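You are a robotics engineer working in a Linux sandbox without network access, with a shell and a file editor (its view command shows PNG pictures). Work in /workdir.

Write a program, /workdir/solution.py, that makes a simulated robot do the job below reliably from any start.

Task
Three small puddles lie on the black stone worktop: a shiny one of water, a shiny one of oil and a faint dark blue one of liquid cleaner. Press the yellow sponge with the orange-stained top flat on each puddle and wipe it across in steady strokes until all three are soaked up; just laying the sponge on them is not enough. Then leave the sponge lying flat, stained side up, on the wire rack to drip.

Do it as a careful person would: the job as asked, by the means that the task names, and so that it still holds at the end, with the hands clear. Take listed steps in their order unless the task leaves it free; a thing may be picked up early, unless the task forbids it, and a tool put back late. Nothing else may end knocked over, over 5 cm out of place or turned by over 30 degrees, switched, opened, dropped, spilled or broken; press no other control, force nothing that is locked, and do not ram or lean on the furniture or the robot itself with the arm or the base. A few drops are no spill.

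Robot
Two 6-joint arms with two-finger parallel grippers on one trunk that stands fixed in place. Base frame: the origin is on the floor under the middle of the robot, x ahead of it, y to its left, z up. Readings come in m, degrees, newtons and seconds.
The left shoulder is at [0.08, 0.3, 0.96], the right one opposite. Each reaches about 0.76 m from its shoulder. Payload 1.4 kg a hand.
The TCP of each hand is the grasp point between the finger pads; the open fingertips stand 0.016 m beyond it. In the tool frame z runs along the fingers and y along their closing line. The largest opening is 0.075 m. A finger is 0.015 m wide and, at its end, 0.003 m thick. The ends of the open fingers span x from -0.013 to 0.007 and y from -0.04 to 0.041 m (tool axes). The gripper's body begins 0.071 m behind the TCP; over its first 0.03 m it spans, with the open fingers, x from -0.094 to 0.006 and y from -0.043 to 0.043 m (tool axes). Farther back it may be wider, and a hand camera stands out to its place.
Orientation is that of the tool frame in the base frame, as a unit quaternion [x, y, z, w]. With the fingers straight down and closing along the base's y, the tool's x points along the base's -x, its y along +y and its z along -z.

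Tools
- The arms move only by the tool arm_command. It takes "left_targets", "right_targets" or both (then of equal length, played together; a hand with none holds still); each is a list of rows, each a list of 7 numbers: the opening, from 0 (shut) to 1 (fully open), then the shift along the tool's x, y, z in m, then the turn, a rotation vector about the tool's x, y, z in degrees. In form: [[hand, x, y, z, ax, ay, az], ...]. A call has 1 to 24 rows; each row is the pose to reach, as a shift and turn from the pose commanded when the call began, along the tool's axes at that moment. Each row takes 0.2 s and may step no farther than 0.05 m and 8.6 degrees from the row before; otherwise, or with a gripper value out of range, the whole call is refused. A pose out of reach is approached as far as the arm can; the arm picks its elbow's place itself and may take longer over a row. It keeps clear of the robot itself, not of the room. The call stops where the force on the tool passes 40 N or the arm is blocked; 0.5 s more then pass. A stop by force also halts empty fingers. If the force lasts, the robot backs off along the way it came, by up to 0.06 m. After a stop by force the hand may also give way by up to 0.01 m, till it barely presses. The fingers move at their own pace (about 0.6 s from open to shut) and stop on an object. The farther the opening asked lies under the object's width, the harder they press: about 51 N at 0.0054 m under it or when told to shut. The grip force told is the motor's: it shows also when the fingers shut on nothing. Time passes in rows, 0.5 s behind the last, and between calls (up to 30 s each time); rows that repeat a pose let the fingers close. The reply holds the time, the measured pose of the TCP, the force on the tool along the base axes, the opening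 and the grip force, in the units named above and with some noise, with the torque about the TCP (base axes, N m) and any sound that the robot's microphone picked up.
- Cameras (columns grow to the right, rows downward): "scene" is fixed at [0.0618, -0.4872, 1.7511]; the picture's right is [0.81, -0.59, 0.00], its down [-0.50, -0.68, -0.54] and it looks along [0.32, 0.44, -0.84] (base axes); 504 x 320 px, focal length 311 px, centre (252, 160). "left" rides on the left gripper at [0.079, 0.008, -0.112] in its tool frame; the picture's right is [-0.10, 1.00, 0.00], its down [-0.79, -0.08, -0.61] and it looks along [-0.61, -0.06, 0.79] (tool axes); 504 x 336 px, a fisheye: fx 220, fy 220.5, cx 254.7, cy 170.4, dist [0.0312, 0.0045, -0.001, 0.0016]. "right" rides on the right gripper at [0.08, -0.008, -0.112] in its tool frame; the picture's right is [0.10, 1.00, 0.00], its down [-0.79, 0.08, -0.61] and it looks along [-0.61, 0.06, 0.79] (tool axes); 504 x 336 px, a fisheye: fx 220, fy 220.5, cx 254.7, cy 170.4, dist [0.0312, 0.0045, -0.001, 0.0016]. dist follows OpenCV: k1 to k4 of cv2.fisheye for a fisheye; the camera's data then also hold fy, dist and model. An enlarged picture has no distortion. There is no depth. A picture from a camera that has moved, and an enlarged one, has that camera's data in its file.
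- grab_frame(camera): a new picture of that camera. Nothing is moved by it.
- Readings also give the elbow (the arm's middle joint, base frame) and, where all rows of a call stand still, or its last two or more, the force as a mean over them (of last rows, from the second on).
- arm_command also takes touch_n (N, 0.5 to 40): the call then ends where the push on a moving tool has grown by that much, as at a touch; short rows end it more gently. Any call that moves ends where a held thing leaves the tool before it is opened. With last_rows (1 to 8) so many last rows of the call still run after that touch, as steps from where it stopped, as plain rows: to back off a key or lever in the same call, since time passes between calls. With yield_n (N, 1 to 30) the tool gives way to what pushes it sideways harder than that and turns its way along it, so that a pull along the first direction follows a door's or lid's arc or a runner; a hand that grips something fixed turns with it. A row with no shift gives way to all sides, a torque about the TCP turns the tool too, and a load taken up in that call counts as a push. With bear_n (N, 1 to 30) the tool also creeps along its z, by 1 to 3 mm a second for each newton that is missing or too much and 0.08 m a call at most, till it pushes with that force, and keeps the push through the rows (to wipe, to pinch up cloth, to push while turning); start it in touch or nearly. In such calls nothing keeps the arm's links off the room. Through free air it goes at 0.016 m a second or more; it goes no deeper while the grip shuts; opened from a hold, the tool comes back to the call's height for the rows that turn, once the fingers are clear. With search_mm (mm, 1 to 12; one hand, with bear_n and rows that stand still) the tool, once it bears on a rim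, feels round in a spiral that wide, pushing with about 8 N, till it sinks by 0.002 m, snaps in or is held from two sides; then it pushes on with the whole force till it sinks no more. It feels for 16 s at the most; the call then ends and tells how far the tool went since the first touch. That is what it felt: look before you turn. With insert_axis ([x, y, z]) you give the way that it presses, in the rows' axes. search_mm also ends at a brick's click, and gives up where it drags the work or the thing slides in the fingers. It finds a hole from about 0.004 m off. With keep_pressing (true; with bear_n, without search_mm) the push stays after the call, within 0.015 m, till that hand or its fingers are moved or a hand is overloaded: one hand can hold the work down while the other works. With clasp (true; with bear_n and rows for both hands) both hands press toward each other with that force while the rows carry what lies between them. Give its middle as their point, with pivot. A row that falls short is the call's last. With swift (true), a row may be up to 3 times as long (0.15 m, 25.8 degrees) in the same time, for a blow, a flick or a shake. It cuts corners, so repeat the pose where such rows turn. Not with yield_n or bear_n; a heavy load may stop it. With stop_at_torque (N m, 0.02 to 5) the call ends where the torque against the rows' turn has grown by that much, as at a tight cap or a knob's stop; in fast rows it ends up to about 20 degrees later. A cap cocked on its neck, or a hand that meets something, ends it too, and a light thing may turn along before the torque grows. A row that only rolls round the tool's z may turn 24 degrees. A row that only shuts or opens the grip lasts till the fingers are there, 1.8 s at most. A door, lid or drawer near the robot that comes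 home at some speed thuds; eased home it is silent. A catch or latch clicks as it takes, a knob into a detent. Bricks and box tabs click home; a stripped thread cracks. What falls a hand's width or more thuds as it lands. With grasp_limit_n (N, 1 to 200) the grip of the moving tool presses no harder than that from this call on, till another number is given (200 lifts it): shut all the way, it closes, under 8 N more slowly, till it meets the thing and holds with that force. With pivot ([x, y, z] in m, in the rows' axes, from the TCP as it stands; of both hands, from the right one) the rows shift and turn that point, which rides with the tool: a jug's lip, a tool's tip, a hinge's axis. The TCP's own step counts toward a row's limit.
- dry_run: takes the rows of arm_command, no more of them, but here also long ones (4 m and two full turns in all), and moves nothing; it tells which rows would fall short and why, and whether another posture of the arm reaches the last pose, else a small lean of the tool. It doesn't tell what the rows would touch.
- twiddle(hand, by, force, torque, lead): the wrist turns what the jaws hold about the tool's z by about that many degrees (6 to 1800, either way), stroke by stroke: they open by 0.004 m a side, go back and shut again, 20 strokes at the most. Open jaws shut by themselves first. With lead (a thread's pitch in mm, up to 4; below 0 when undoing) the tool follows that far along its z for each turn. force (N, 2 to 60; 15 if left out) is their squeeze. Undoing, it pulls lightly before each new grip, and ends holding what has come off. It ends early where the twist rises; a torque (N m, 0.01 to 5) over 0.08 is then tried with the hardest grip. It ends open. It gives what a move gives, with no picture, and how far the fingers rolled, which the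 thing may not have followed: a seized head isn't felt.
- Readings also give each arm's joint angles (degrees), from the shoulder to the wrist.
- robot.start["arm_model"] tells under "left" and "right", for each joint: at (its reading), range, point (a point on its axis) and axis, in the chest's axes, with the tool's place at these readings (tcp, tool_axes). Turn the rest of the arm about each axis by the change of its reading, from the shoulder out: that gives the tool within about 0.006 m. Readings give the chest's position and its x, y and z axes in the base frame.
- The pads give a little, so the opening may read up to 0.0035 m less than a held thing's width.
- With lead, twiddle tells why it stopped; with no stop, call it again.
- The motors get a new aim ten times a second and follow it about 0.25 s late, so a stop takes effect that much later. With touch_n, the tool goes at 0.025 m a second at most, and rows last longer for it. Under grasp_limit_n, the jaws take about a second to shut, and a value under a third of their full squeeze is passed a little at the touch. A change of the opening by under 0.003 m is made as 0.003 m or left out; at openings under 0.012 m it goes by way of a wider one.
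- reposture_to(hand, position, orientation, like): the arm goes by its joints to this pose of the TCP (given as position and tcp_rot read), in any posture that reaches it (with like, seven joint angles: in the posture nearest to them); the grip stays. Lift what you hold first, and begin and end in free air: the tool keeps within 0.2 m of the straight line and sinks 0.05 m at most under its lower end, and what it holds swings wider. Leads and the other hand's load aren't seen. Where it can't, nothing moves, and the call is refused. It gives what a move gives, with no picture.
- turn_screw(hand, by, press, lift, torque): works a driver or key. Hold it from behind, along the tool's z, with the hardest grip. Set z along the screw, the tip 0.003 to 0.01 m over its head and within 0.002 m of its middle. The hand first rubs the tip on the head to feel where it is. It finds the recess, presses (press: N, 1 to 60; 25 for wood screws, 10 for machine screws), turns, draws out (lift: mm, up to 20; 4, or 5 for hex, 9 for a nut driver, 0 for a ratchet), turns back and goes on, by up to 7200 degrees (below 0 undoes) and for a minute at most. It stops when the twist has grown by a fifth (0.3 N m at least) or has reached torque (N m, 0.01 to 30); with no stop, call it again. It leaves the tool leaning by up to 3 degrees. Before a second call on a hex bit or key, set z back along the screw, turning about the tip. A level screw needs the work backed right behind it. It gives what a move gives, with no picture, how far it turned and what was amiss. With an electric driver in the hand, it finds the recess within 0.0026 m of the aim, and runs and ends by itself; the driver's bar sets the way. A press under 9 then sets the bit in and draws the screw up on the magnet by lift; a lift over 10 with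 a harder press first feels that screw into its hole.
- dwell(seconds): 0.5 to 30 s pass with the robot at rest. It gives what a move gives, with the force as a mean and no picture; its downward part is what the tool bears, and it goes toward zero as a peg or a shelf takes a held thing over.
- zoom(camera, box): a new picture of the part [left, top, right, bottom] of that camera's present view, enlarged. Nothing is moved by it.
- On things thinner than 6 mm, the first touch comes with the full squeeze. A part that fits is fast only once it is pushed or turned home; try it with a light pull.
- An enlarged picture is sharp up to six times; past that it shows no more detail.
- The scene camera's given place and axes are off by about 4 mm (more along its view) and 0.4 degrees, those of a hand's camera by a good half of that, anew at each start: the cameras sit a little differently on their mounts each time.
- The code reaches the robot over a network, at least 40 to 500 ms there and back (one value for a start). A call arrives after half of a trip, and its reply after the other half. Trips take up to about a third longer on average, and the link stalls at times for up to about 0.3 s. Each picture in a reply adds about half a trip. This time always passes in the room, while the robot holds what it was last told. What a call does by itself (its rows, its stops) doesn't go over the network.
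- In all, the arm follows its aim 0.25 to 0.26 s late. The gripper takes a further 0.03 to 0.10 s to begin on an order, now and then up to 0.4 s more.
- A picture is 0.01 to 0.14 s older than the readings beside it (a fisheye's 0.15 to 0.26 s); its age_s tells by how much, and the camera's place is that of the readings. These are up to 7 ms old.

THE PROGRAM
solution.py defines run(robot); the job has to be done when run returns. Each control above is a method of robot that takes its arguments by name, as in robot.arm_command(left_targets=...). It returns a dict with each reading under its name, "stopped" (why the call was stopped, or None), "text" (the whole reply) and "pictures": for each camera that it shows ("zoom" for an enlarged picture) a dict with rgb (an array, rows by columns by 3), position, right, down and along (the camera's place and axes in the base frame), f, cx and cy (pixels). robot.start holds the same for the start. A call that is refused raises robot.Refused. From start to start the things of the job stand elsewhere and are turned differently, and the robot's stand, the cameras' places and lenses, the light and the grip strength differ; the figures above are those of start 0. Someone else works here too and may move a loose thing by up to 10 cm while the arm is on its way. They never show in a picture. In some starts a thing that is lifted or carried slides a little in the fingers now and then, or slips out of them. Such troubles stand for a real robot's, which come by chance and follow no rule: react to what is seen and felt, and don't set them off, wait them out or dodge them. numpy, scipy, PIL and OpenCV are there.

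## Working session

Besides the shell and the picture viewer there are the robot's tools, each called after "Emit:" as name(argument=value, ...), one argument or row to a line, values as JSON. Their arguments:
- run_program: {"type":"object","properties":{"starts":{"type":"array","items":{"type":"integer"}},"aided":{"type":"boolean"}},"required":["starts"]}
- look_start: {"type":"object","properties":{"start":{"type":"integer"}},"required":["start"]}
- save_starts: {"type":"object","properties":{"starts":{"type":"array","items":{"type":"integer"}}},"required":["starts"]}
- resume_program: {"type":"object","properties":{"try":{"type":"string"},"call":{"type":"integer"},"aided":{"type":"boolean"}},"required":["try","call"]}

Start 0 reads:
clock: 0.0
left_position: [0.3065, 0.2999, 1.0333]
left_tcp_rot: [0.005, 1.0, 0.003, 0.002]
left_wrist_force: [-0.1, 0.3, 0.5]
left_moment: [0.02, -0.01, 0.01]
left_grip_width: 0.075
left_gripper_force: 0.0
left_joint angles: [0.3, 4.8, 0.0, 87.4, 87.5, 90.4, -0.3]
left_elbow: [0.1022, 0.2999, 1.223]
right_position: [0.239, -0.4623, 1.0345]
right_tcp_rot: [0.002, 1.0, -0.002, 0.006]
right_wrist_force: [0.6, 0.9, -1.0]
right_moment: [-0.06, -0.02, 0.03]
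right_grip_width: 0.075
right_gripper_force: 0.1
right_joint angles: [-36.2, 1.3, 0.0, 90.7, 87.3, 89.8, -36.0]
right_elbow: [0.081, -0.3151, 1.224]
chest position: [-0.0001, 0.0001, 0.96]
chest axes: [[1.0, 0.0, 0.0], [0.0, 1.0, 0.0], [0.0, 0.0, 1.0]]
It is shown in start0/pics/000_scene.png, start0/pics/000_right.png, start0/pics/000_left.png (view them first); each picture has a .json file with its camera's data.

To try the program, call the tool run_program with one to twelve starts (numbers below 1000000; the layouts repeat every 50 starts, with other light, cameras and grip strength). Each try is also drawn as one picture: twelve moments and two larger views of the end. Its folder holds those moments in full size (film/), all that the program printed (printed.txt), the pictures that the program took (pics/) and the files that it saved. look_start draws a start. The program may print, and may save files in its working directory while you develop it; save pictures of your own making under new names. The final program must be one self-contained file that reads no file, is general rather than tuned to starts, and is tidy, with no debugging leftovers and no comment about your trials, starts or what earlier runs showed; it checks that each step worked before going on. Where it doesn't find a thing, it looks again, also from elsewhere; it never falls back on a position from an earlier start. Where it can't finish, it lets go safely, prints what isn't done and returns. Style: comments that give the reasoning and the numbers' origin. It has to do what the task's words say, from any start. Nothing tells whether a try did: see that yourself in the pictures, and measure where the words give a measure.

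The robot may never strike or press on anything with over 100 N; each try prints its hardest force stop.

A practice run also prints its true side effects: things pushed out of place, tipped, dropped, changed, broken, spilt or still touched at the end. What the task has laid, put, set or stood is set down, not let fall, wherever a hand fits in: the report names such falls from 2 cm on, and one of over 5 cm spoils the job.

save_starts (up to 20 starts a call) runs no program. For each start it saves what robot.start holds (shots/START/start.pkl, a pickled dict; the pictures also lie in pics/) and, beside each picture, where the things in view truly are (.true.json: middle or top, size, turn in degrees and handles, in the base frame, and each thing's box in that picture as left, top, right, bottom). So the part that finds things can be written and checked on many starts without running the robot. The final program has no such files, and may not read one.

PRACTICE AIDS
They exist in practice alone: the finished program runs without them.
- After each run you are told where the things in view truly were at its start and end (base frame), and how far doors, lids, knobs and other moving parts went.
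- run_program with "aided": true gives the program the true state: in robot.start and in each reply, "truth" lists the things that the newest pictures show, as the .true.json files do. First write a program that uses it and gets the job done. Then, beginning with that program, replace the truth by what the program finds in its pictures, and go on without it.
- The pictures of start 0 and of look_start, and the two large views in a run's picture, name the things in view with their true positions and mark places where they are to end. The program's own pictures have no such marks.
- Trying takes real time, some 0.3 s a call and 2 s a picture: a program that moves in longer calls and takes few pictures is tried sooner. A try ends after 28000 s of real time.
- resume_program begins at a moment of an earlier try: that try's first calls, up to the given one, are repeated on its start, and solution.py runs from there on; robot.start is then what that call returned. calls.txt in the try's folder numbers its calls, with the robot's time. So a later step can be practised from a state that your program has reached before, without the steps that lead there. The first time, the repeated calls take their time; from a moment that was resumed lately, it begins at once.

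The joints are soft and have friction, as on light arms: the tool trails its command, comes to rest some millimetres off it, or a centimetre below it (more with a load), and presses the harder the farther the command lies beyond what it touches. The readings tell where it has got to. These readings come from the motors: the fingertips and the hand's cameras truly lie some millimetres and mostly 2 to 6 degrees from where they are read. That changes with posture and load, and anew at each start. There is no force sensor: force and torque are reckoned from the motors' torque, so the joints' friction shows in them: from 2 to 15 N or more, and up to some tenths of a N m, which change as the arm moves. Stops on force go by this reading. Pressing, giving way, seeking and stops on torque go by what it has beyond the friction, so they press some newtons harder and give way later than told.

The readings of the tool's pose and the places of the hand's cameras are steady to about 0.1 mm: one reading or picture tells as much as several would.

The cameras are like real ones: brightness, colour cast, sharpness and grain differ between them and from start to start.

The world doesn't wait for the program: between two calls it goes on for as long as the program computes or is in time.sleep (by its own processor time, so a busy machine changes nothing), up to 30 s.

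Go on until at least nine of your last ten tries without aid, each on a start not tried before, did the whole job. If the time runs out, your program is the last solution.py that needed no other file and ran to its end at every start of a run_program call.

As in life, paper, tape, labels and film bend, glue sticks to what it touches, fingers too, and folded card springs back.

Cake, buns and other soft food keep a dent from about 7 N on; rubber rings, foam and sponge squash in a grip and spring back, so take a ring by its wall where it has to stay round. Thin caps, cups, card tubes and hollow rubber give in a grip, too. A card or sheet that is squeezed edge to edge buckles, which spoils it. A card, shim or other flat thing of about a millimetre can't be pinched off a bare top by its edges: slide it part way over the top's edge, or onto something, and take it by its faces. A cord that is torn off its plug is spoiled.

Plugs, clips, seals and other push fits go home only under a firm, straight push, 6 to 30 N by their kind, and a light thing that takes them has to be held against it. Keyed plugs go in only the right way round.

```bash
cd /workdir; ls -laR . | head -50; cat start0/pics/*.json; nproc; python3 -c "import cv2, numpy, scipy; print(cv2.__version__, numpy.__version__, scipy.__version__)"
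```

```text
.:
total 16
drwxr-xr-x  4 agent agent 4096 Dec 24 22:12 .
drwxr-xr-x 22 root  root  4096 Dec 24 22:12 ..
drwxr-xr-x  2 agent agent 4096 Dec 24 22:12 pics
drwxr-xr-x  3 agent agent 4096 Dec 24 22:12 start0

./pics:
total 8
drwxr-xr-x 2 agent agent 4096 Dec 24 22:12 .
drwxr-xr-x 4 agent agent 4096 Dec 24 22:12 ..

./start0:
total 12
drwxr-xr-x 3 agent agent 4096 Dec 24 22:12 .
drwxr-xr-x 4 agent agent 4096 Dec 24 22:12 ..
drwxr-xr-x 2 agent agent 4096 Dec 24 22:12 pics

./start0/pics:
total 756
drwxr-xr-x 2 agent agent   4096 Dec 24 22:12 .
drwxr-xr-x 3 agent agent   4096 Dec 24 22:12 ..
-rw-r--r-- 1 agent agent    273 Jan  1  1970 000_left.json
-rw-r--r-- 1 agent agent 206283 Jan  1  1970 000_left.png
-rw-r--r-- 1 agent agent    274 Jan  1  1970 000_right.json
-rw-r--r-- 1 agent agent 257753 Jan  1  1970 000_right.png
-rw-r--r-- 1 agent agent    199 Jan  1  1970 000_scene.json
-rw-r--r-- 1 agent agent 285718 Jan  1  1970 000_scene.png
{"position": [0.2275, 0.3087, 1.1454], "right": [0.1063, 0.9943, 0.007], "down": [0.7847, -0.0882, 0.6136], "along": [0.6107, -0.0597, -0.7896], "f": 220.0, "cx": 254.7, "cy": 170.4, "fy": 220.5, "dist": [0.0312, 0.0045, -0.001, 0.0016], "model": "fisheye", "age_s": 0.218}{"position": [0.1574, -0.4691, 1.1453], "right": [-0.0952, 0.9954, -0.005], "down": [0.7809, 0.0777, 0.6199], "along": [0.6174, 0.0551, -0.7847], "f": 220.0, "cx": 254.7, "cy": 170.4, "fy": 220.5, "dist": [0.0312, 0.0045, -0.001, 0.0016], "model": "fisheye", "age_s": 0.226}{"position": [0.0618, -0.4872, 1.7511], "right": [0.8072, -0.5903, 0.0], "down": [-0.4955, -0.6775, -0.5436], "along": [0.3209, 0.4388, -0.8394], "f": 311.3, "cx": 252.0, "cy": 160.0, "age_s": 0.034}2
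4.12.0 2.3.5 1.16.1
```

View /workdir/start0/pics/000_scene.png

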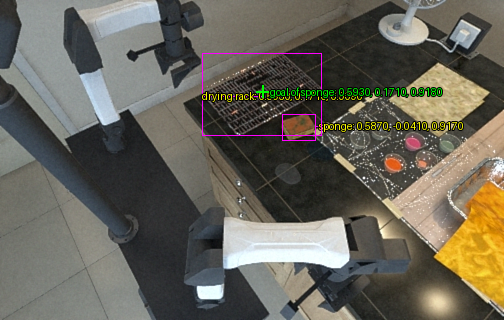

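View /workdir/start0/pics/000_right.png

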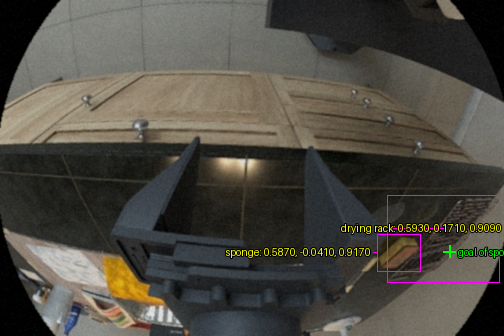

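View /workdir/start0/pics/000_left.png

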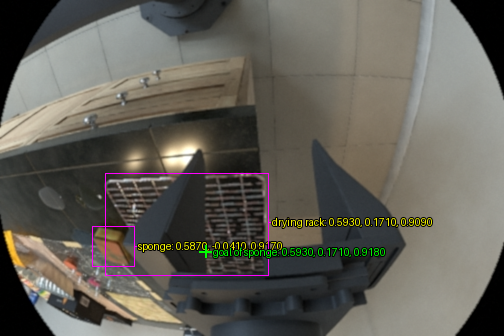

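Emit:
save_starts(
  starts=[0,1,2,3,4,5,6,7,8,9,10,11,12,13,14,15,16,17,18,19],
)

```text
shots/0: start.pkl, pics/000_scene.true.json, pics/000_right.true.json, pics/000_left.true.json
shots/1: start.pkl, pics/000_scene.true.json, pics/000_right.true.json, pics/000_left.true.json
shots/2: start.pkl, pics/000_scene.true.json, pics/000_right.true.json, pics/000_left.true.json
shots/3: start.pkl, pics/000_scene.true.json, pics/000_right.true.json, pics/000_left.true.json
shots/4: start.pkl, pics/000_scene.true.json, pics/000_right.true.json, pics/000_left.true.json
shots/5: start.pkl, pics/000_scene.true.json, pics/000_right.true.json, pics/000_left.true.json
shots/6: start.pkl, pics/000_scene.true.json, pics/000_right.true.json, pics/000_left.true.json
shots/7: start.pkl, pics/000_scene.true.json, pics/000_right.true.json, pics/000_left.true.json
shots/8: start.pkl, pics/000_scene.true.json, pics/000_right.true.json, pics/000_left.true.json
shots/9: start.pkl, pics/000_scene.true.json, pics/000_right.true.json, pics/000_left.true.json
shots/10: start.pkl, pics/000_scene.true.json, pics/000_right.true.json, pics/000_left.true.json
shots/11: start.pkl, pics/000_scene.true.json, pics/000_right.true.json, pics/000_left.true.json
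shots/12: start.pkl, pics/000_scene.true.json, pics/000_right.true.json, pics/000_left.true.json
shots/13: start.pkl, pics/000_scene.true.json, pics/000_right.true.json, pics/000_left.true.json
shots/14: start.pkl, pics/000_scene.true.json, pics/000_right.true.json, pics/000_left.true.json
shots/15: start.pkl, pics/000_scene.true.json, pics/000_right.true.json, pics/000_left.true.json
shots/16: start.pkl, pics/000_scene.true.json, pics/000_right.true.json, pics/000_left.true.json
shots/17: start.pkl, pics/000_scene.true.json, pics/000_right.true.json, pics/000_left.true.json
shots/18: start.pkl, pics/000_scene.true.json, pics/000_right.true.json, pics/000_left.true.json
shots/19: start.pkl, pics/000_scene.true.json, pics/000_right.true.json, pics/000_left.true.json
```

```bash
cd /workdir; ls shots/0 shots/0/pics; cat shots/0/pics/*.true.json; echo; python3 -c "
import pickle
s=pickle.load(open('shots/0/start.pkl','rb'))
for k,v in s.items():
    if k=='pictures':
        for c,p in v.items(): print(c,{a:(b if a!='rgb' else b.shape) for a,b in p.items()})
    else: print(k,':',v)
"
```

```text
shots/0:
pics
start.pkl

shots/0/pics:
000_left.json
000_left.png
000_left.true.json
000_right.json
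000_right.png
000_right.true.json
000_scene.json
000_scene.png
000_scene.true.json
{"time_s": 0.0, "things": [{"name": "sponge", "centre": [0.587, -0.041, 0.917], "corners": [[0.638, -0.023, 0.904], [0.551, -0.001, 0.917], [0.536, -0.059, 0.904], [0.623, -0.081, 0.904]], "top_z": 0.932, "box": [92, 226, 134, 266]}, {"name": "drying rack", "top": [0.593, 0.171, 0.918], "size": [0.36, 0.24], "yaw": 179.0}, {"name": "drying rack", "centre": [0.593, 0.171, 0.909], "size": [0.38, 0.26, 0.018], "yaw": 179.0, "tilt": 0, "foot_top_z": [0.9, 0.918], "box": [105, 173, 268, 275]}]}{"time_s": 0.0, "things": [{"name": "sponge", "centre": [0.587, -0.041, 0.917], "corners": [[0.638, -0.023, 0.904], [0.551, -0.001, 0.917], [0.536, -0.059, 0.904], [0.623, -0.081, 0.904]], "top_z": 0.932, "box": [377, 234, 420, 271]}, {"name": "drying rack", "top": [0.593, 0.171, 0.918], "size": [0.36, 0.24], "yaw": 179.0}, {"name": "drying rack", "centre": [0.593, 0.171, 0.909], "size": [0.38, 0.26, 0.018], "yaw": 179.0, "tilt": 0, "foot_top_z": [0.9, 0.918], "box": [387, 195, 499, 282]}]}{"time_s": 0.0, "things": [{"name": "sponge", "centre": [0.587, -0.041, 0.917], "corners": [[0.638, -0.023, 0.904], [0.551, -0.001, 0.917], [0.536, -0.059, 0.904], [0.623, -0.081, 0.904]], "top_z": 0.932, "box": [282, 114, 315, 140]}, {"name": "drying rack", "top": [0.593, 0.171, 0.918], "size": [0.36, 0.24], "yaw": 179.0}, {"name": "drying rack", "centre": [0.593, 0.171, 0.909], "size": [0.38, 0.26, 0.018], "yaw": 179.0, "tilt": 0, "foot_top_z": [0.9, 0.918], "box": [202, 53, 321, 135]}]}
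stopped : None
text : clock: 0.0
left_position: [0.3065, 0.2999, 1.0333]
left_tcp_rot: [0.005, 1.0, 0.003, 0.002]
left_wrist_force: [-0.1, 0.3, 0.5]
left_moment: [0.02, -0.01, 0.01]
left_grip_width: 0.075
left_gripper_force: 0.0
left_joint angles: [0.3, 4.8, 0.0, 87.4, 87.5, 90.4, -0.3]
left_elbow: [0.1022, 0.2999, 1.223]
right_position: [0.239, -0.4623, 1.0345]
right_tcp_rot: [0.002, 1.0, -0.002, 0.006]
right_wrist_force: [0.6, 0.9, -1.0]
right_moment: [-0.06, -0.02, 0.03]
right_grip_width: 0.075
right_gripper_force: 0.1
right_joint angles: [-36.2, 1.3, 0.0, 90.7, 87.3, 89.8, -36.0]
right_elbow: [0.081, -0.3151, 1.224]
chest position: [-0.0001, 0.0001, 0.96]
chest axes: [[1.0, 0.0, 0.0], [0.0, 1.0, 0.0], [0.0, 0.0, 1.0]]
clock : 0.0
left_position : [0.3065, 0.2999, 1.0333]
left_tcp_rot : [0.005, 1.0, 0.003, 0.002]
left_wrist_force : [-0.1, 0.3, 0.5]
left_moment : [0.02, -0.01, 0.01]
left_grip_width : 0.075
left_gripper_force : 0.0
left_joint angles : [0.3, 4.8, 0.0, 87.4, 87.5, 90.4, -0.3]
left_elbow : [0.1022, 0.2999, 1.223]
right_position : [0.239, -0.4623, 1.0345]
right_tcp_rot : [0.002, 1.0, -0.002, 0.006]
right_wrist_force : [0.6, 0.9, -1.0]
right_moment : [-0.06, -0.02, 0.03]
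right_grip_width : 0.075
right_gripper_force : 0.1
right_joint angles : [-36.2, 1.3, 0.0, 90.7, 87.3, 89.8, -36.0]
right_elbow : [0.081, -0.3151, 1.224]
chest position : [-0.0001, 0.0001, 0.96]
chest axes : [[1.0, 0.0, 0.0], [0.0, 1.0, 0.0], [0.0, 0.0, 1.0]]
scene {'position': array([ 0.0618, -0.4872,  1.7511]), 'right': array([ 0.8072, -0.5903,  0.    ]), 'down': array([-0.4955, -0.6775, -0.5436]), 'along': array([ 0.3209,  0.4388, -0.8394]), 'f': 311.3, 'cx': 252.0, 'cy': 160.0, 'age_s': 0.034, 'rgb': (320, 504, 3)}
right {'position': array([ 0.1574, -0.4691,  1.1453]), 'right': array([-0.0952,  0.9954, -0.005 ]), 'down': array([0.7809, 0.0777, 0.6199]), 'along': array([ 0.6174,  0.0551, -0.7847]), 'f': 220.0, 'cx': 254.7, 'cy': 170.4, 'fy': 220.5, 'dist': array([ 0.0312,  0.0045, -0.001 ,  0.0016]), 'model': 'fisheye', 'age_s': 0.226, 'rgb': (336, 504, 3)}
left {'position': array([0.2275, 0.3087, 1.1454]), 'right': array([0.1063, 0.9943, 0.007 ]), 'down': array([ 0.7847, -0.0882,  0.6136]), 'along': array([ 0.6107, -0.0597, -0.7896]), 'f': 220.0, 'cx': 254.7, 'cy': 170.4, 'fy': 220.5, 'dist': array([ 0.0312,  0.0045, -0.001 ,  0.0016]), 'model': 'fisheye', 'age_s': 0.218, 'rgb': (336, 504, 3)}
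arm_model : {'left': {'at': [0.3, 4.83, 0.0, 87.36, 87.54, 90.38, -0.26], 'range': [[-148.0, 173.0], [-88.0, 118.0], [0.0, 0.0], [2.0, 175.0], [-88.0, 88.0], [2.0, 178.0], [-118.0, 118.0]], 'point': [[0.06, 0.3, -0.0409], [0.08, 0.2999, 0.0], [0.08, 0.2999, 0.0], [0.1022, 0.2998, 0.2631], [0.3493, 0.2985, 0.3137], [0.3892, 0.2983, 0.2398], [0.3499, 0.2987, 0.2044]], 'axis': [[0.0, 0.0, -1.0], [0.0052, 1.0, 0.0], [0.0, 0.0, 0.0], [0.0052, 1.0, 0.0], [0.0052, 1.0, 0.0], [1.0, -0.0052, 0.0047], [-0.0048, -0.0066, 1.0]], 'slides': [False, False, False, False, False, False, False], 'tcp': [0.3065, 0.3, 0.0732], 'tool_axes': [[-0.9999, 0.0099, -0.0047], [0.0098, 0.9999, 0.0067], [0.0048, 0.0066, -1.0]]}, 'right': {'at': [-36.22, 1.31, 0.0, 90.7, 87.29, 89.77, -36.04], 'range': [[-148.0, 173.0], [-88.0, 118.0], [0.0, 0.0], [2.0, 175.0], [-88.0, 88.0], [2.0, 178.0], [-118.0, 118.0]], 'point': [[0.06, -0.3, -0.0409], [0.0762, -0.3118, 0.0], [0.0762, -0.3118, 0.0], [0.081, -0.3154, 0.2639], [0.2803, -0.4613, 0.3153], [0.3128, -0.4852, 0.2418], [0.2814, -0.462, 0.206]], 'axis': [[0.0, 0.0, 1.0], [0.5909, 0.8068, 0.0], [0.0, 0.0, 0.0], [0.5909, 0.8068, 0.0], [0.5909, 0.8068, 0.0], [-0.8067, 0.5908, -0.0121], [0.0121, -0.004, -0.9999]], 'slides': [False, False, False, False, False, False, False], 'tcp': [0.239, -0.4624, 0.0745], 'tool_axes': [[-0.9999, 0.0031, -0.0121], [0.0031, 1.0, -0.0039], [0.0121, -0.004, -0.9999]]}}
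```

```bash
cd /workdir; mkdir -p dev view; python3 -c "
import cv2, numpy as np
for j in range(0,20,6):
    ims=[cv2.imread(f'shots/{i}/pics/000_scene.png') if i<20 else np.zeros((320,504,3),np.uint8) for i in range(j,j+6)]
    for k,im in enumerate(ims): cv2.putText(im,str(j+k),(5,20),0,0.7,(0,255,255),2)
    cv2.imwrite(f'view/m{j}.png',np.vstack([np.hstack(ims[:3]),np.hstack(ims[3:])]))
"
```

```text
(no output)
```

View /workdir/view/m0.png

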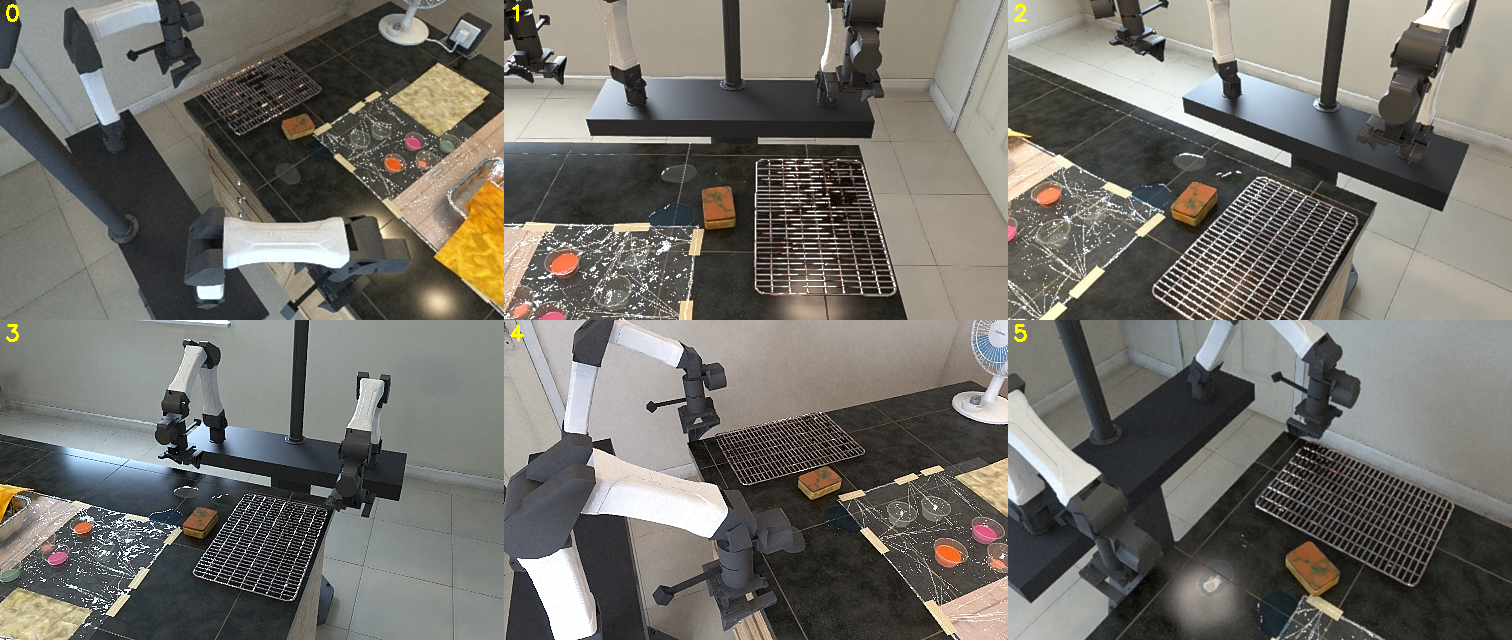

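View /workdir/view/m6.png

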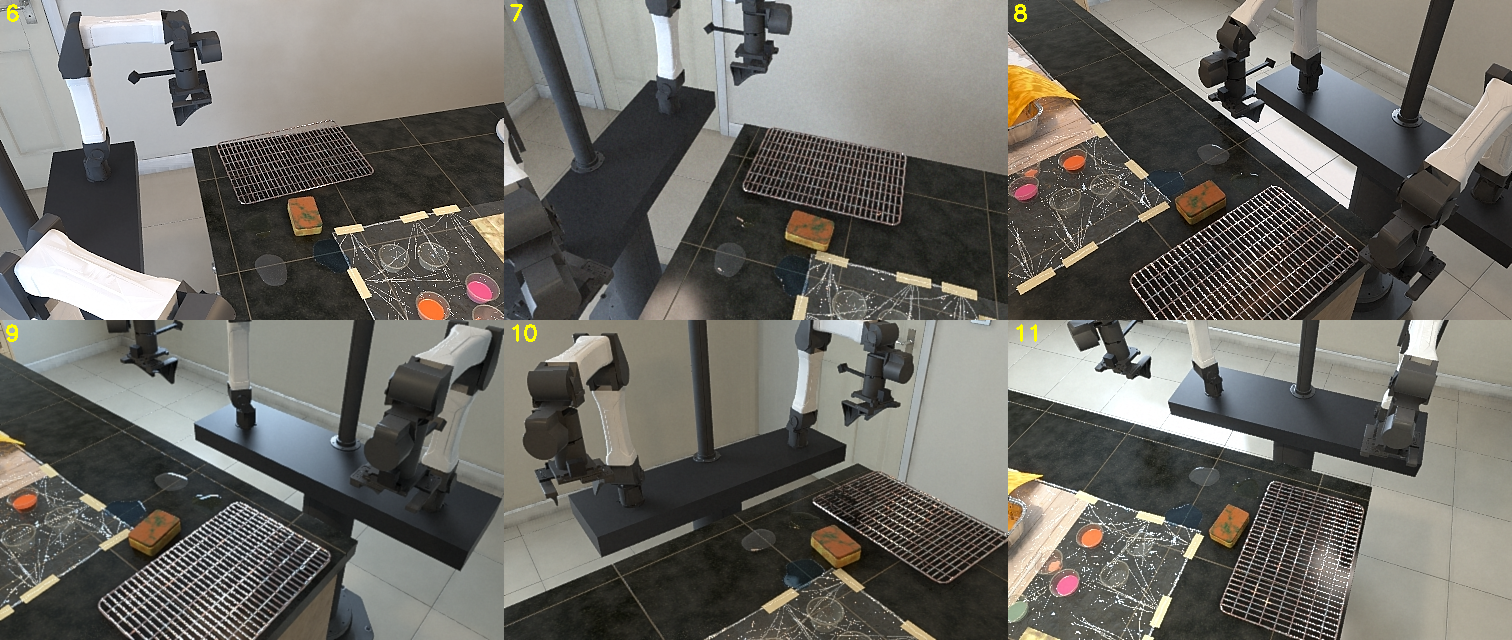

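View /workdir/view/m12.png

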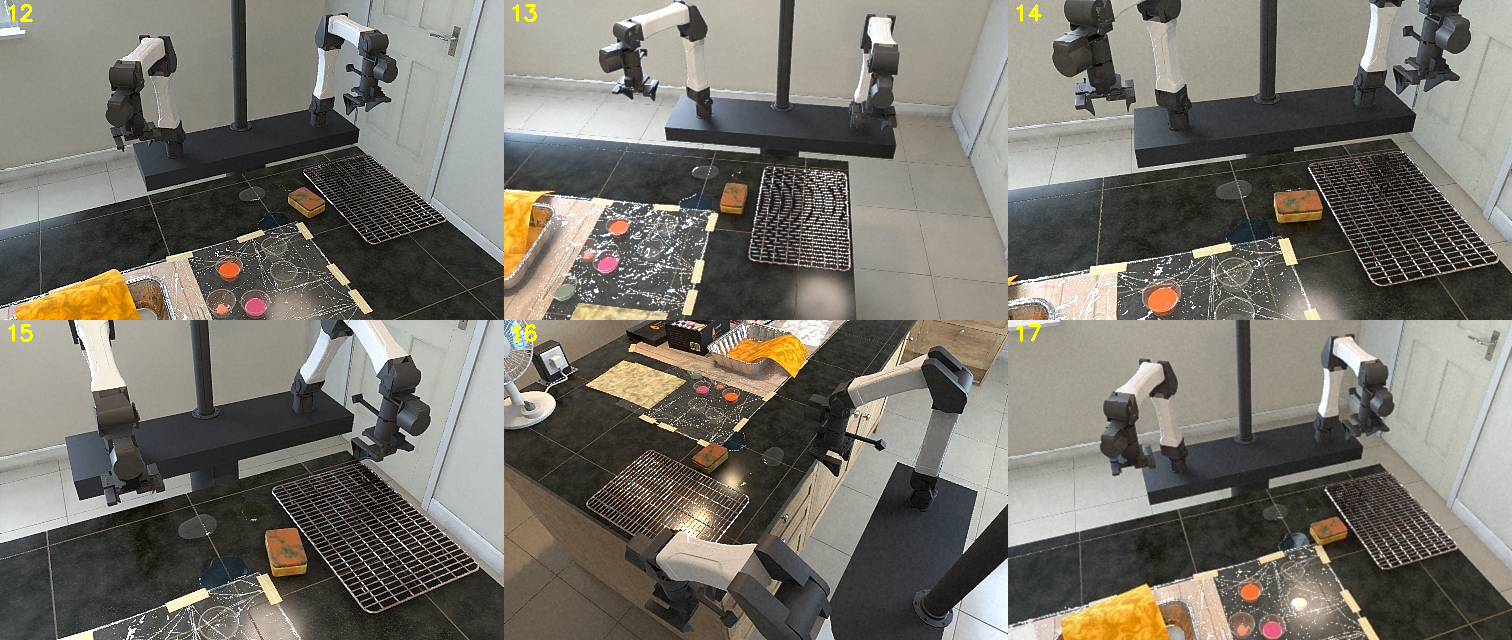

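Emit:
save_starts(
  starts=[20,21,22,23,24,25,26,27,28,29,30,31,32,33,34,35,36,37,38,39],
)

```text
shots/20: start.pkl, pics/000_scene.true.json, pics/000_right.true.json, pics/000_left.true.json
shots/21: start.pkl, pics/000_scene.true.json, pics/000_right.true.json, pics/000_left.true.json
shots/22: start.pkl, pics/000_scene.true.json, pics/000_right.true.json, pics/000_left.true.json
shots/23: start.pkl, pics/000_scene.true.json, pics/000_right.true.json, pics/000_left.true.json
shots/24: start.pkl, pics/000_scene.true.json, pics/000_right.true.json, pics/000_left.true.json
shots/25: start.pkl, pics/000_scene.true.json, pics/000_right.true.json, pics/000_left.true.json
shots/26: start.pkl, pics/000_scene.true.json, pics/000_right.true.json, pics/000_left.true.json
shots/27: start.pkl, pics/000_scene.true.json, pics/000_right.true.json, pics/000_left.true.json
shots/28: start.pkl, pics/000_scene.true.json, pics/000_right.true.json, pics/000_left.true.json
shots/29: start.pkl, pics/000_scene.true.json, pics/000_right.true.json, pics/000_left.true.json
shots/30: start.pkl, pics/000_scene.true.json, pics/000_right.true.json, pics/000_left.true.json
shots/31: start.pkl, pics/000_scene.true.json, pics/000_right.true.json, pics/000_left.true.json
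shots/32: start.pkl, pics/000_scene.true.json, pics/000_right.true.json, pics/000_left.true.json
shots/33: start.pkl, pics/000_scene.true.json, pics/000_right.true.json, pics/000_left.true.json
shots/34: start.pkl, pics/000_scene.true.json, pics/000_right.true.json, pics/000_left.true.json
shots/35: start.pkl, pics/000_scene.true.json, pics/000_right.true.json, pics/000_left.true.json
shots/36: start.pkl, pics/000_scene.true.json, pics/000_right.true.json, pics/000_left.true.json
shots/37: start.pkl, pics/000_scene.true.json, pics/000_right.true.json, pics/000_left.true.json
shots/38: start.pkl, pics/000_scene.true.json, pics/000_right.true.json, pics/000_left.true.json
shots/39: start.pkl, pics/000_scene.true.json, pics/000_right.true.json, pics/000_left.true.json
```

```bash
cd /workdir; cat > dev/common.py <<'EOF'
import pickle, json, numpy as np, cv2
def load(i): return pickle.load(open(f'/workdir/shots/{i}/start.pkl','rb'))
def truth(i,c='scene'): return json.load(open(f'/workdir/shots/{i}/pics/000_{c}.true.json'))['things']
def project(p, P):
    d=np.asarray(P,float)-np.asarray(p['position'])
    x=d@np.asarray(p['right']); y=d@np.asarray(p['down']); z=d@np.asarray(p['along'])
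    if p.get('model')=='fisheye':
        r=np.hypot(x,y)+1e-12; th=np.arctan2(r,z); k=p['dist']
        td=th*(1+k[0]*th**2+k[1]*th**4+k[2]*th**6+k[3]*th**8)
        return p['cx']+p['f']*td*x/r, p['cy']+p['fy']*td*y/r, th<1.35
    ok=z>0.01; z=np.where(ok,z,1)
    return p['cx']+p['f']*x/z, p['cy']+p.get('fy',p['f'])*y/z, ok
def ortho(p,z=0.9,x=(0.3,0.8),y=(-0.35,0.35),res=0.001,interp=cv2.INTER_CUBIC):
    xs=np.arange(x[1],x[0],-res); ys=np.arange(y[1],y[0],-res)
    X,Y=np.meshgrid(xs,ys,indexing='ij')
    u,v,ok=project(p,np.stack([X,Y,np.full_like(X,z)],-1))
    u=np.where(ok,u,-10)
    return cv2.remap(p['rgb'],(u-0.5).astype(np.float32),(v-0.5).astype(np.float32),interp)
def loadpic(path):
    p=json.load(open(path[:-4]+'.json')); p['rgb']=cv2.imread(path)[:,:,::-1].copy(); return p
def gam(im,g=0.6): return (255*(im/255.)**g).astype(np.uint8)
def tile(ims,n):
    ims=list(ims)
    while len(ims)%n: ims.append(np.zeros_like(ims[0]))
    return np.vstack([np.hstack(ims[i:i+n]) for i in range(0,len(ims),n)])
def save(path,im): cv2.imwrite(path,np.ascontiguousarray(im[:,:,::-1]))
EOF
cd dev; python3 -c "
from common import *
ims=[]
for i in range(20):
    s=load(i); t=truth(i)
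    print(i,s['left_position'],s['right_position'],[ (a['name'],a.get('centre'),a.get('yaw'),a.get('size')) for a in t if 'centre' in a])
    im=np.clip(ortho(s['pictures']['scene'],x=(0.3,0.7),y=(-0.28,0.12))*2.0,0,255).astype(np.uint8)
    cv2.putText(im,str(i),(5,20),0,0.7,(255,255,0),2); ims.append(im)
save('../view/o0.png',tile(ims[:12],4))
save('../view/o1.png',tile(ims[12:],4))
"
```

```text
0 [0.3065, 0.2999, 1.0333] [0.239, -0.4623, 1.0345] [('sponge', [0.587, -0.041, 0.917], None, None), ('drying rack', [0.593, 0.171, 0.909], 179.0, [0.38, 0.26, 0.018])]
1 [0.3063, 0.3024, 1.0336] [0.2362, -0.4621, 1.0341] [('sponge', [0.577, 0.0, 0.917], None, None), ('drying rack', [0.6, 0.21, 0.909], 0.0, [0.38, 0.26, 0.018]), ('middle island unit drawer', [0.567, -0.6, 0.768], None, None)]
2 [0.3032, 0.2998, 1.0321] [0.2369, -0.4633, 1.0344] [('sponge', [0.569, -0.039, 0.917], None, None), ('drying rack', [0.6, 0.16, 0.909], 0.0, [0.38, 0.26, 0.018])]
3 [0.3984, 0.3005, 0.886] [0.3063, -0.3006, 0.8844] [('sponge', [0.646, -0.085, 0.917], None, None), ('drying rack', [0.65, 0.11, 0.909], 0.0, [0.38, 0.26, 0.018]), ('top left island unit drawer', [0.617, -0.09, 0.769], None, None)]
4 [0.3951, 0.3033, 0.8883] [0.3056, -0.3003, 0.884] [('sponge', [0.647, -0.081, 0.917], None, None), ('drying rack', [0.65, 0.11, 0.909], 0.0, [0.38, 0.26, 0.018]), ('top left island unit drawer', [0.617, -0.09, 0.769], None, None)]
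5 [0.399, 0.2996, 0.8861] [0.3067, -0.3005, 0.8844] [('sponge', [0.653, -0.09, 0.917], None, None), ('drying rack', [0.65, 0.11, 0.909], 0.0, [0.38, 0.26, 0.018]), ('top left island unit drawer', [0.617, -0.09, 0.769], None, None)]
6 [0.3049, 0.2978, 1.0331] [0.237, -0.4623, 1.0344] [('sponge', [0.563, -0.037, 0.917], None, None), ('drying rack', [0.599, 0.177, 0.909], 5.0, [0.38, 0.26, 0.018])]
7 [0.3054, 0.2999, 1.033] [0.237, -0.4643, 1.0347] [('sponge', [0.599, -0.092, 0.917], None, None), ('drying rack', [0.6, 0.11, 0.909], 0.0, [0.38, 0.26, 0.018])]
8 [0.3968, 0.3032, 0.8852] [0.3061, -0.3001, 0.8842] [('sponge', [0.622, -0.083, 0.917], None, None), ('drying rack', [0.65, 0.11, 0.909], 0.0, [0.38, 0.26, 0.018]), ('top left island unit drawer', [0.617, -0.09, 0.769], None, None)]
9 [0.3061, 0.2998, 1.033] [0.2367, -0.4643, 1.0343] [('sponge', [0.601, -0.08, 0.917], None, None), ('drying rack', [0.6, 0.11, 0.909], 0.0, [0.38, 0.26, 0.018])]
10 [0.3064, 0.3006, 1.033] [0.2368, -0.4641, 1.0344] [('sponge', [0.581, -0.049, 0.917], None, None), ('drying rack', [0.6, 0.16, 0.909], 0.0, [0.38, 0.26, 0.018])]
11 [0.3056, 0.2998, 1.0329] [0.2382, -0.4616, 1.0344] [('sponge', [0.584, -0.023, 0.917], None, None), ('drying rack', [0.6, 0.16, 0.909], 0.0, [0.38, 0.26, 0.018])]
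12 [0.3034, 0.3021, 1.0328] [0.2438, -0.4677, 1.034] [('sponge', [0.568, -0.035, 0.917], None, None), ('drying rack', [0.6, 0.16, 0.909], 0.0, [0.38, 0.26, 0.018])]
13 [0.3058, 0.2997, 1.0333] [0.2383, -0.4612, 1.0343] [('sponge', [0.572, -0.091, 0.917], None, None), ('drying rack', [0.6, 0.11, 0.909], 0.0, [0.38, 0.26, 0.018])]
14 [0.3051, 0.2999, 1.033] [0.237, -0.4626, 1.0346] [('sponge', [0.554, -0.087, 0.917], None, None), ('drying rack', [0.6, 0.11, 0.909], 0.0, [0.38, 0.26, 0.018])]
15 [0.3994, 0.3028, 0.8853] [0.3071, -0.3025, 0.8846] [('sponge', [0.653, -0.078, 0.917], None, None), ('drying rack', [0.65, 0.11, 0.909], 0.0, [0.38, 0.26, 0.018]), ('top left island unit drawer', [0.617, -0.09, 0.769], None, None)]
16 [0.3939, 0.2973, 0.8874] [0.3055, -0.2973, 0.8839] [('sponge', [0.652, -0.085, 0.917], None, None), ('drying rack', [0.65, 0.11, 0.909], 0.0, [0.38, 0.26, 0.018]), ('top left island unit drawer', [0.617, -0.09, 0.769], None, None)]
17 [0.3051, 0.3003, 1.0334] [0.2392, -0.4622, 1.0345] [('sponge', [0.594, 0.06, 0.917], None, None), ('drying rack', [0.59, 0.264, 0.909], 0.0, [0.38, 0.26, 0.018]), ('middle island unit drawer', [0.567, -0.55, 0.768], None, None), ('top left island unit drawer', [0.567, 0.06, 0.769], None, None)]
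18 [0.3056, 0.3005, 1.0335] [0.2373, -0.463, 1.0345] [('sponge', [0.562, -0.038, 0.917], None, None), ('drying rack', [0.6, 0.16, 0.909], 0.0, [0.38, 0.26, 0.018])]
19 [0.3063, 0.3001, 0.8843] [0.306, -0.2999, 0.8839] [('sponge', [0.651, -0.032, 0.917], None, None), ('drying rack', [0.65, 0.16, 0.909], 0.0, [0.38, 0.26, 0.018]), ('top left island unit drawer', [0.617, -0.04, 0.769], None, None)]
```

View /workdir/view/o0.png

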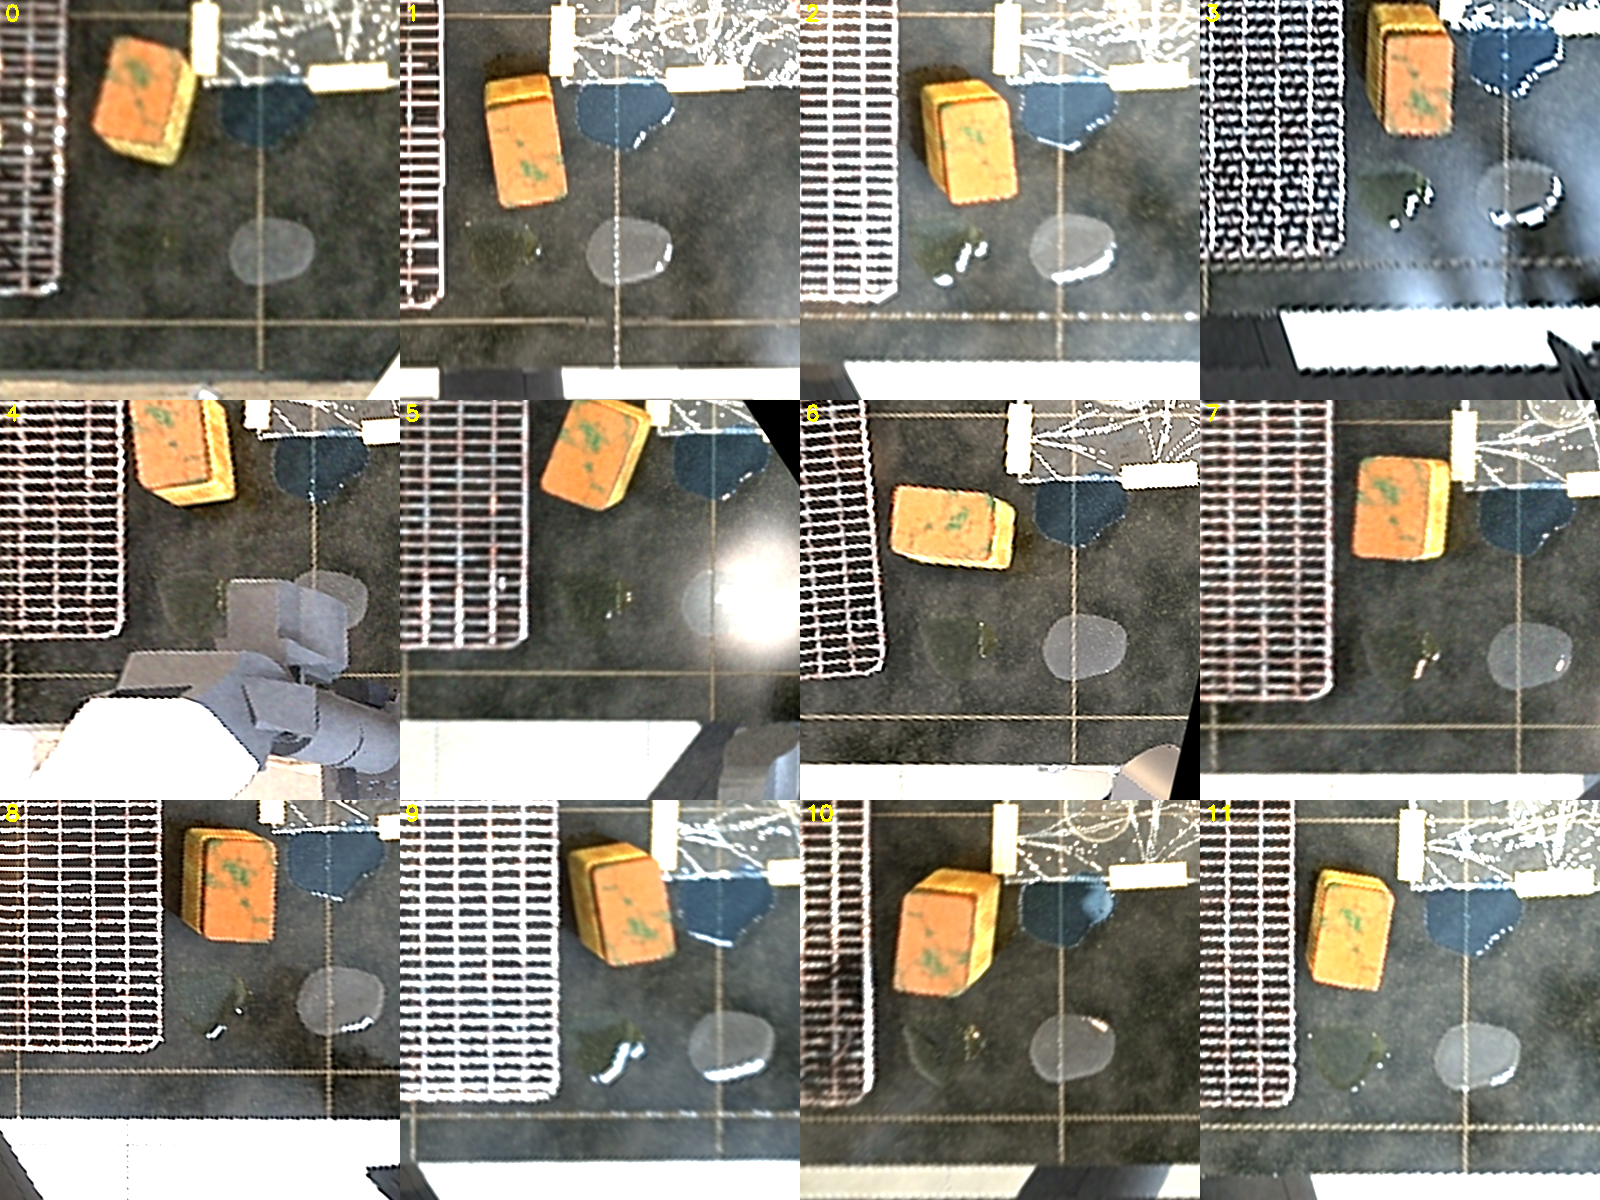

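Emit:
save_starts(
  starts=[40,41,42,43,44,45,46,47,48,49],
)

```text
shots/40: start.pkl, pics/000_scene.true.json, pics/000_right.true.json, pics/000_left.true.json
shots/41: start.pkl, pics/000_scene.true.json, pics/000_right.true.json, pics/000_left.true.json
shots/42: start.pkl, pics/000_scene.true.json, pics/000_right.true.json, pics/000_left.true.json
shots/43: start.pkl, pics/000_scene.true.json, pics/000_right.true.json, pics/000_left.true.json
shots/44: start.pkl, pics/000_scene.true.json, pics/000_right.true.json, pics/000_left.true.json
shots/45: start.pkl, pics/000_scene.true.json, pics/000_right.true.json, pics/000_left.true.json
shots/46: start.pkl, pics/000_scene.true.json, pics/000_right.true.json, pics/000_left.true.json
shots/47: start.pkl, pics/000_scene.true.json, pics/000_right.true.json, pics/000_left.true.json
shots/48: start.pkl, pics/000_scene.true.json, pics/000_right.true.json, pics/000_left.true.json
shots/49: start.pkl, pics/000_scene.true.json, pics/000_right.true.json, pics/000_left.true.json
```

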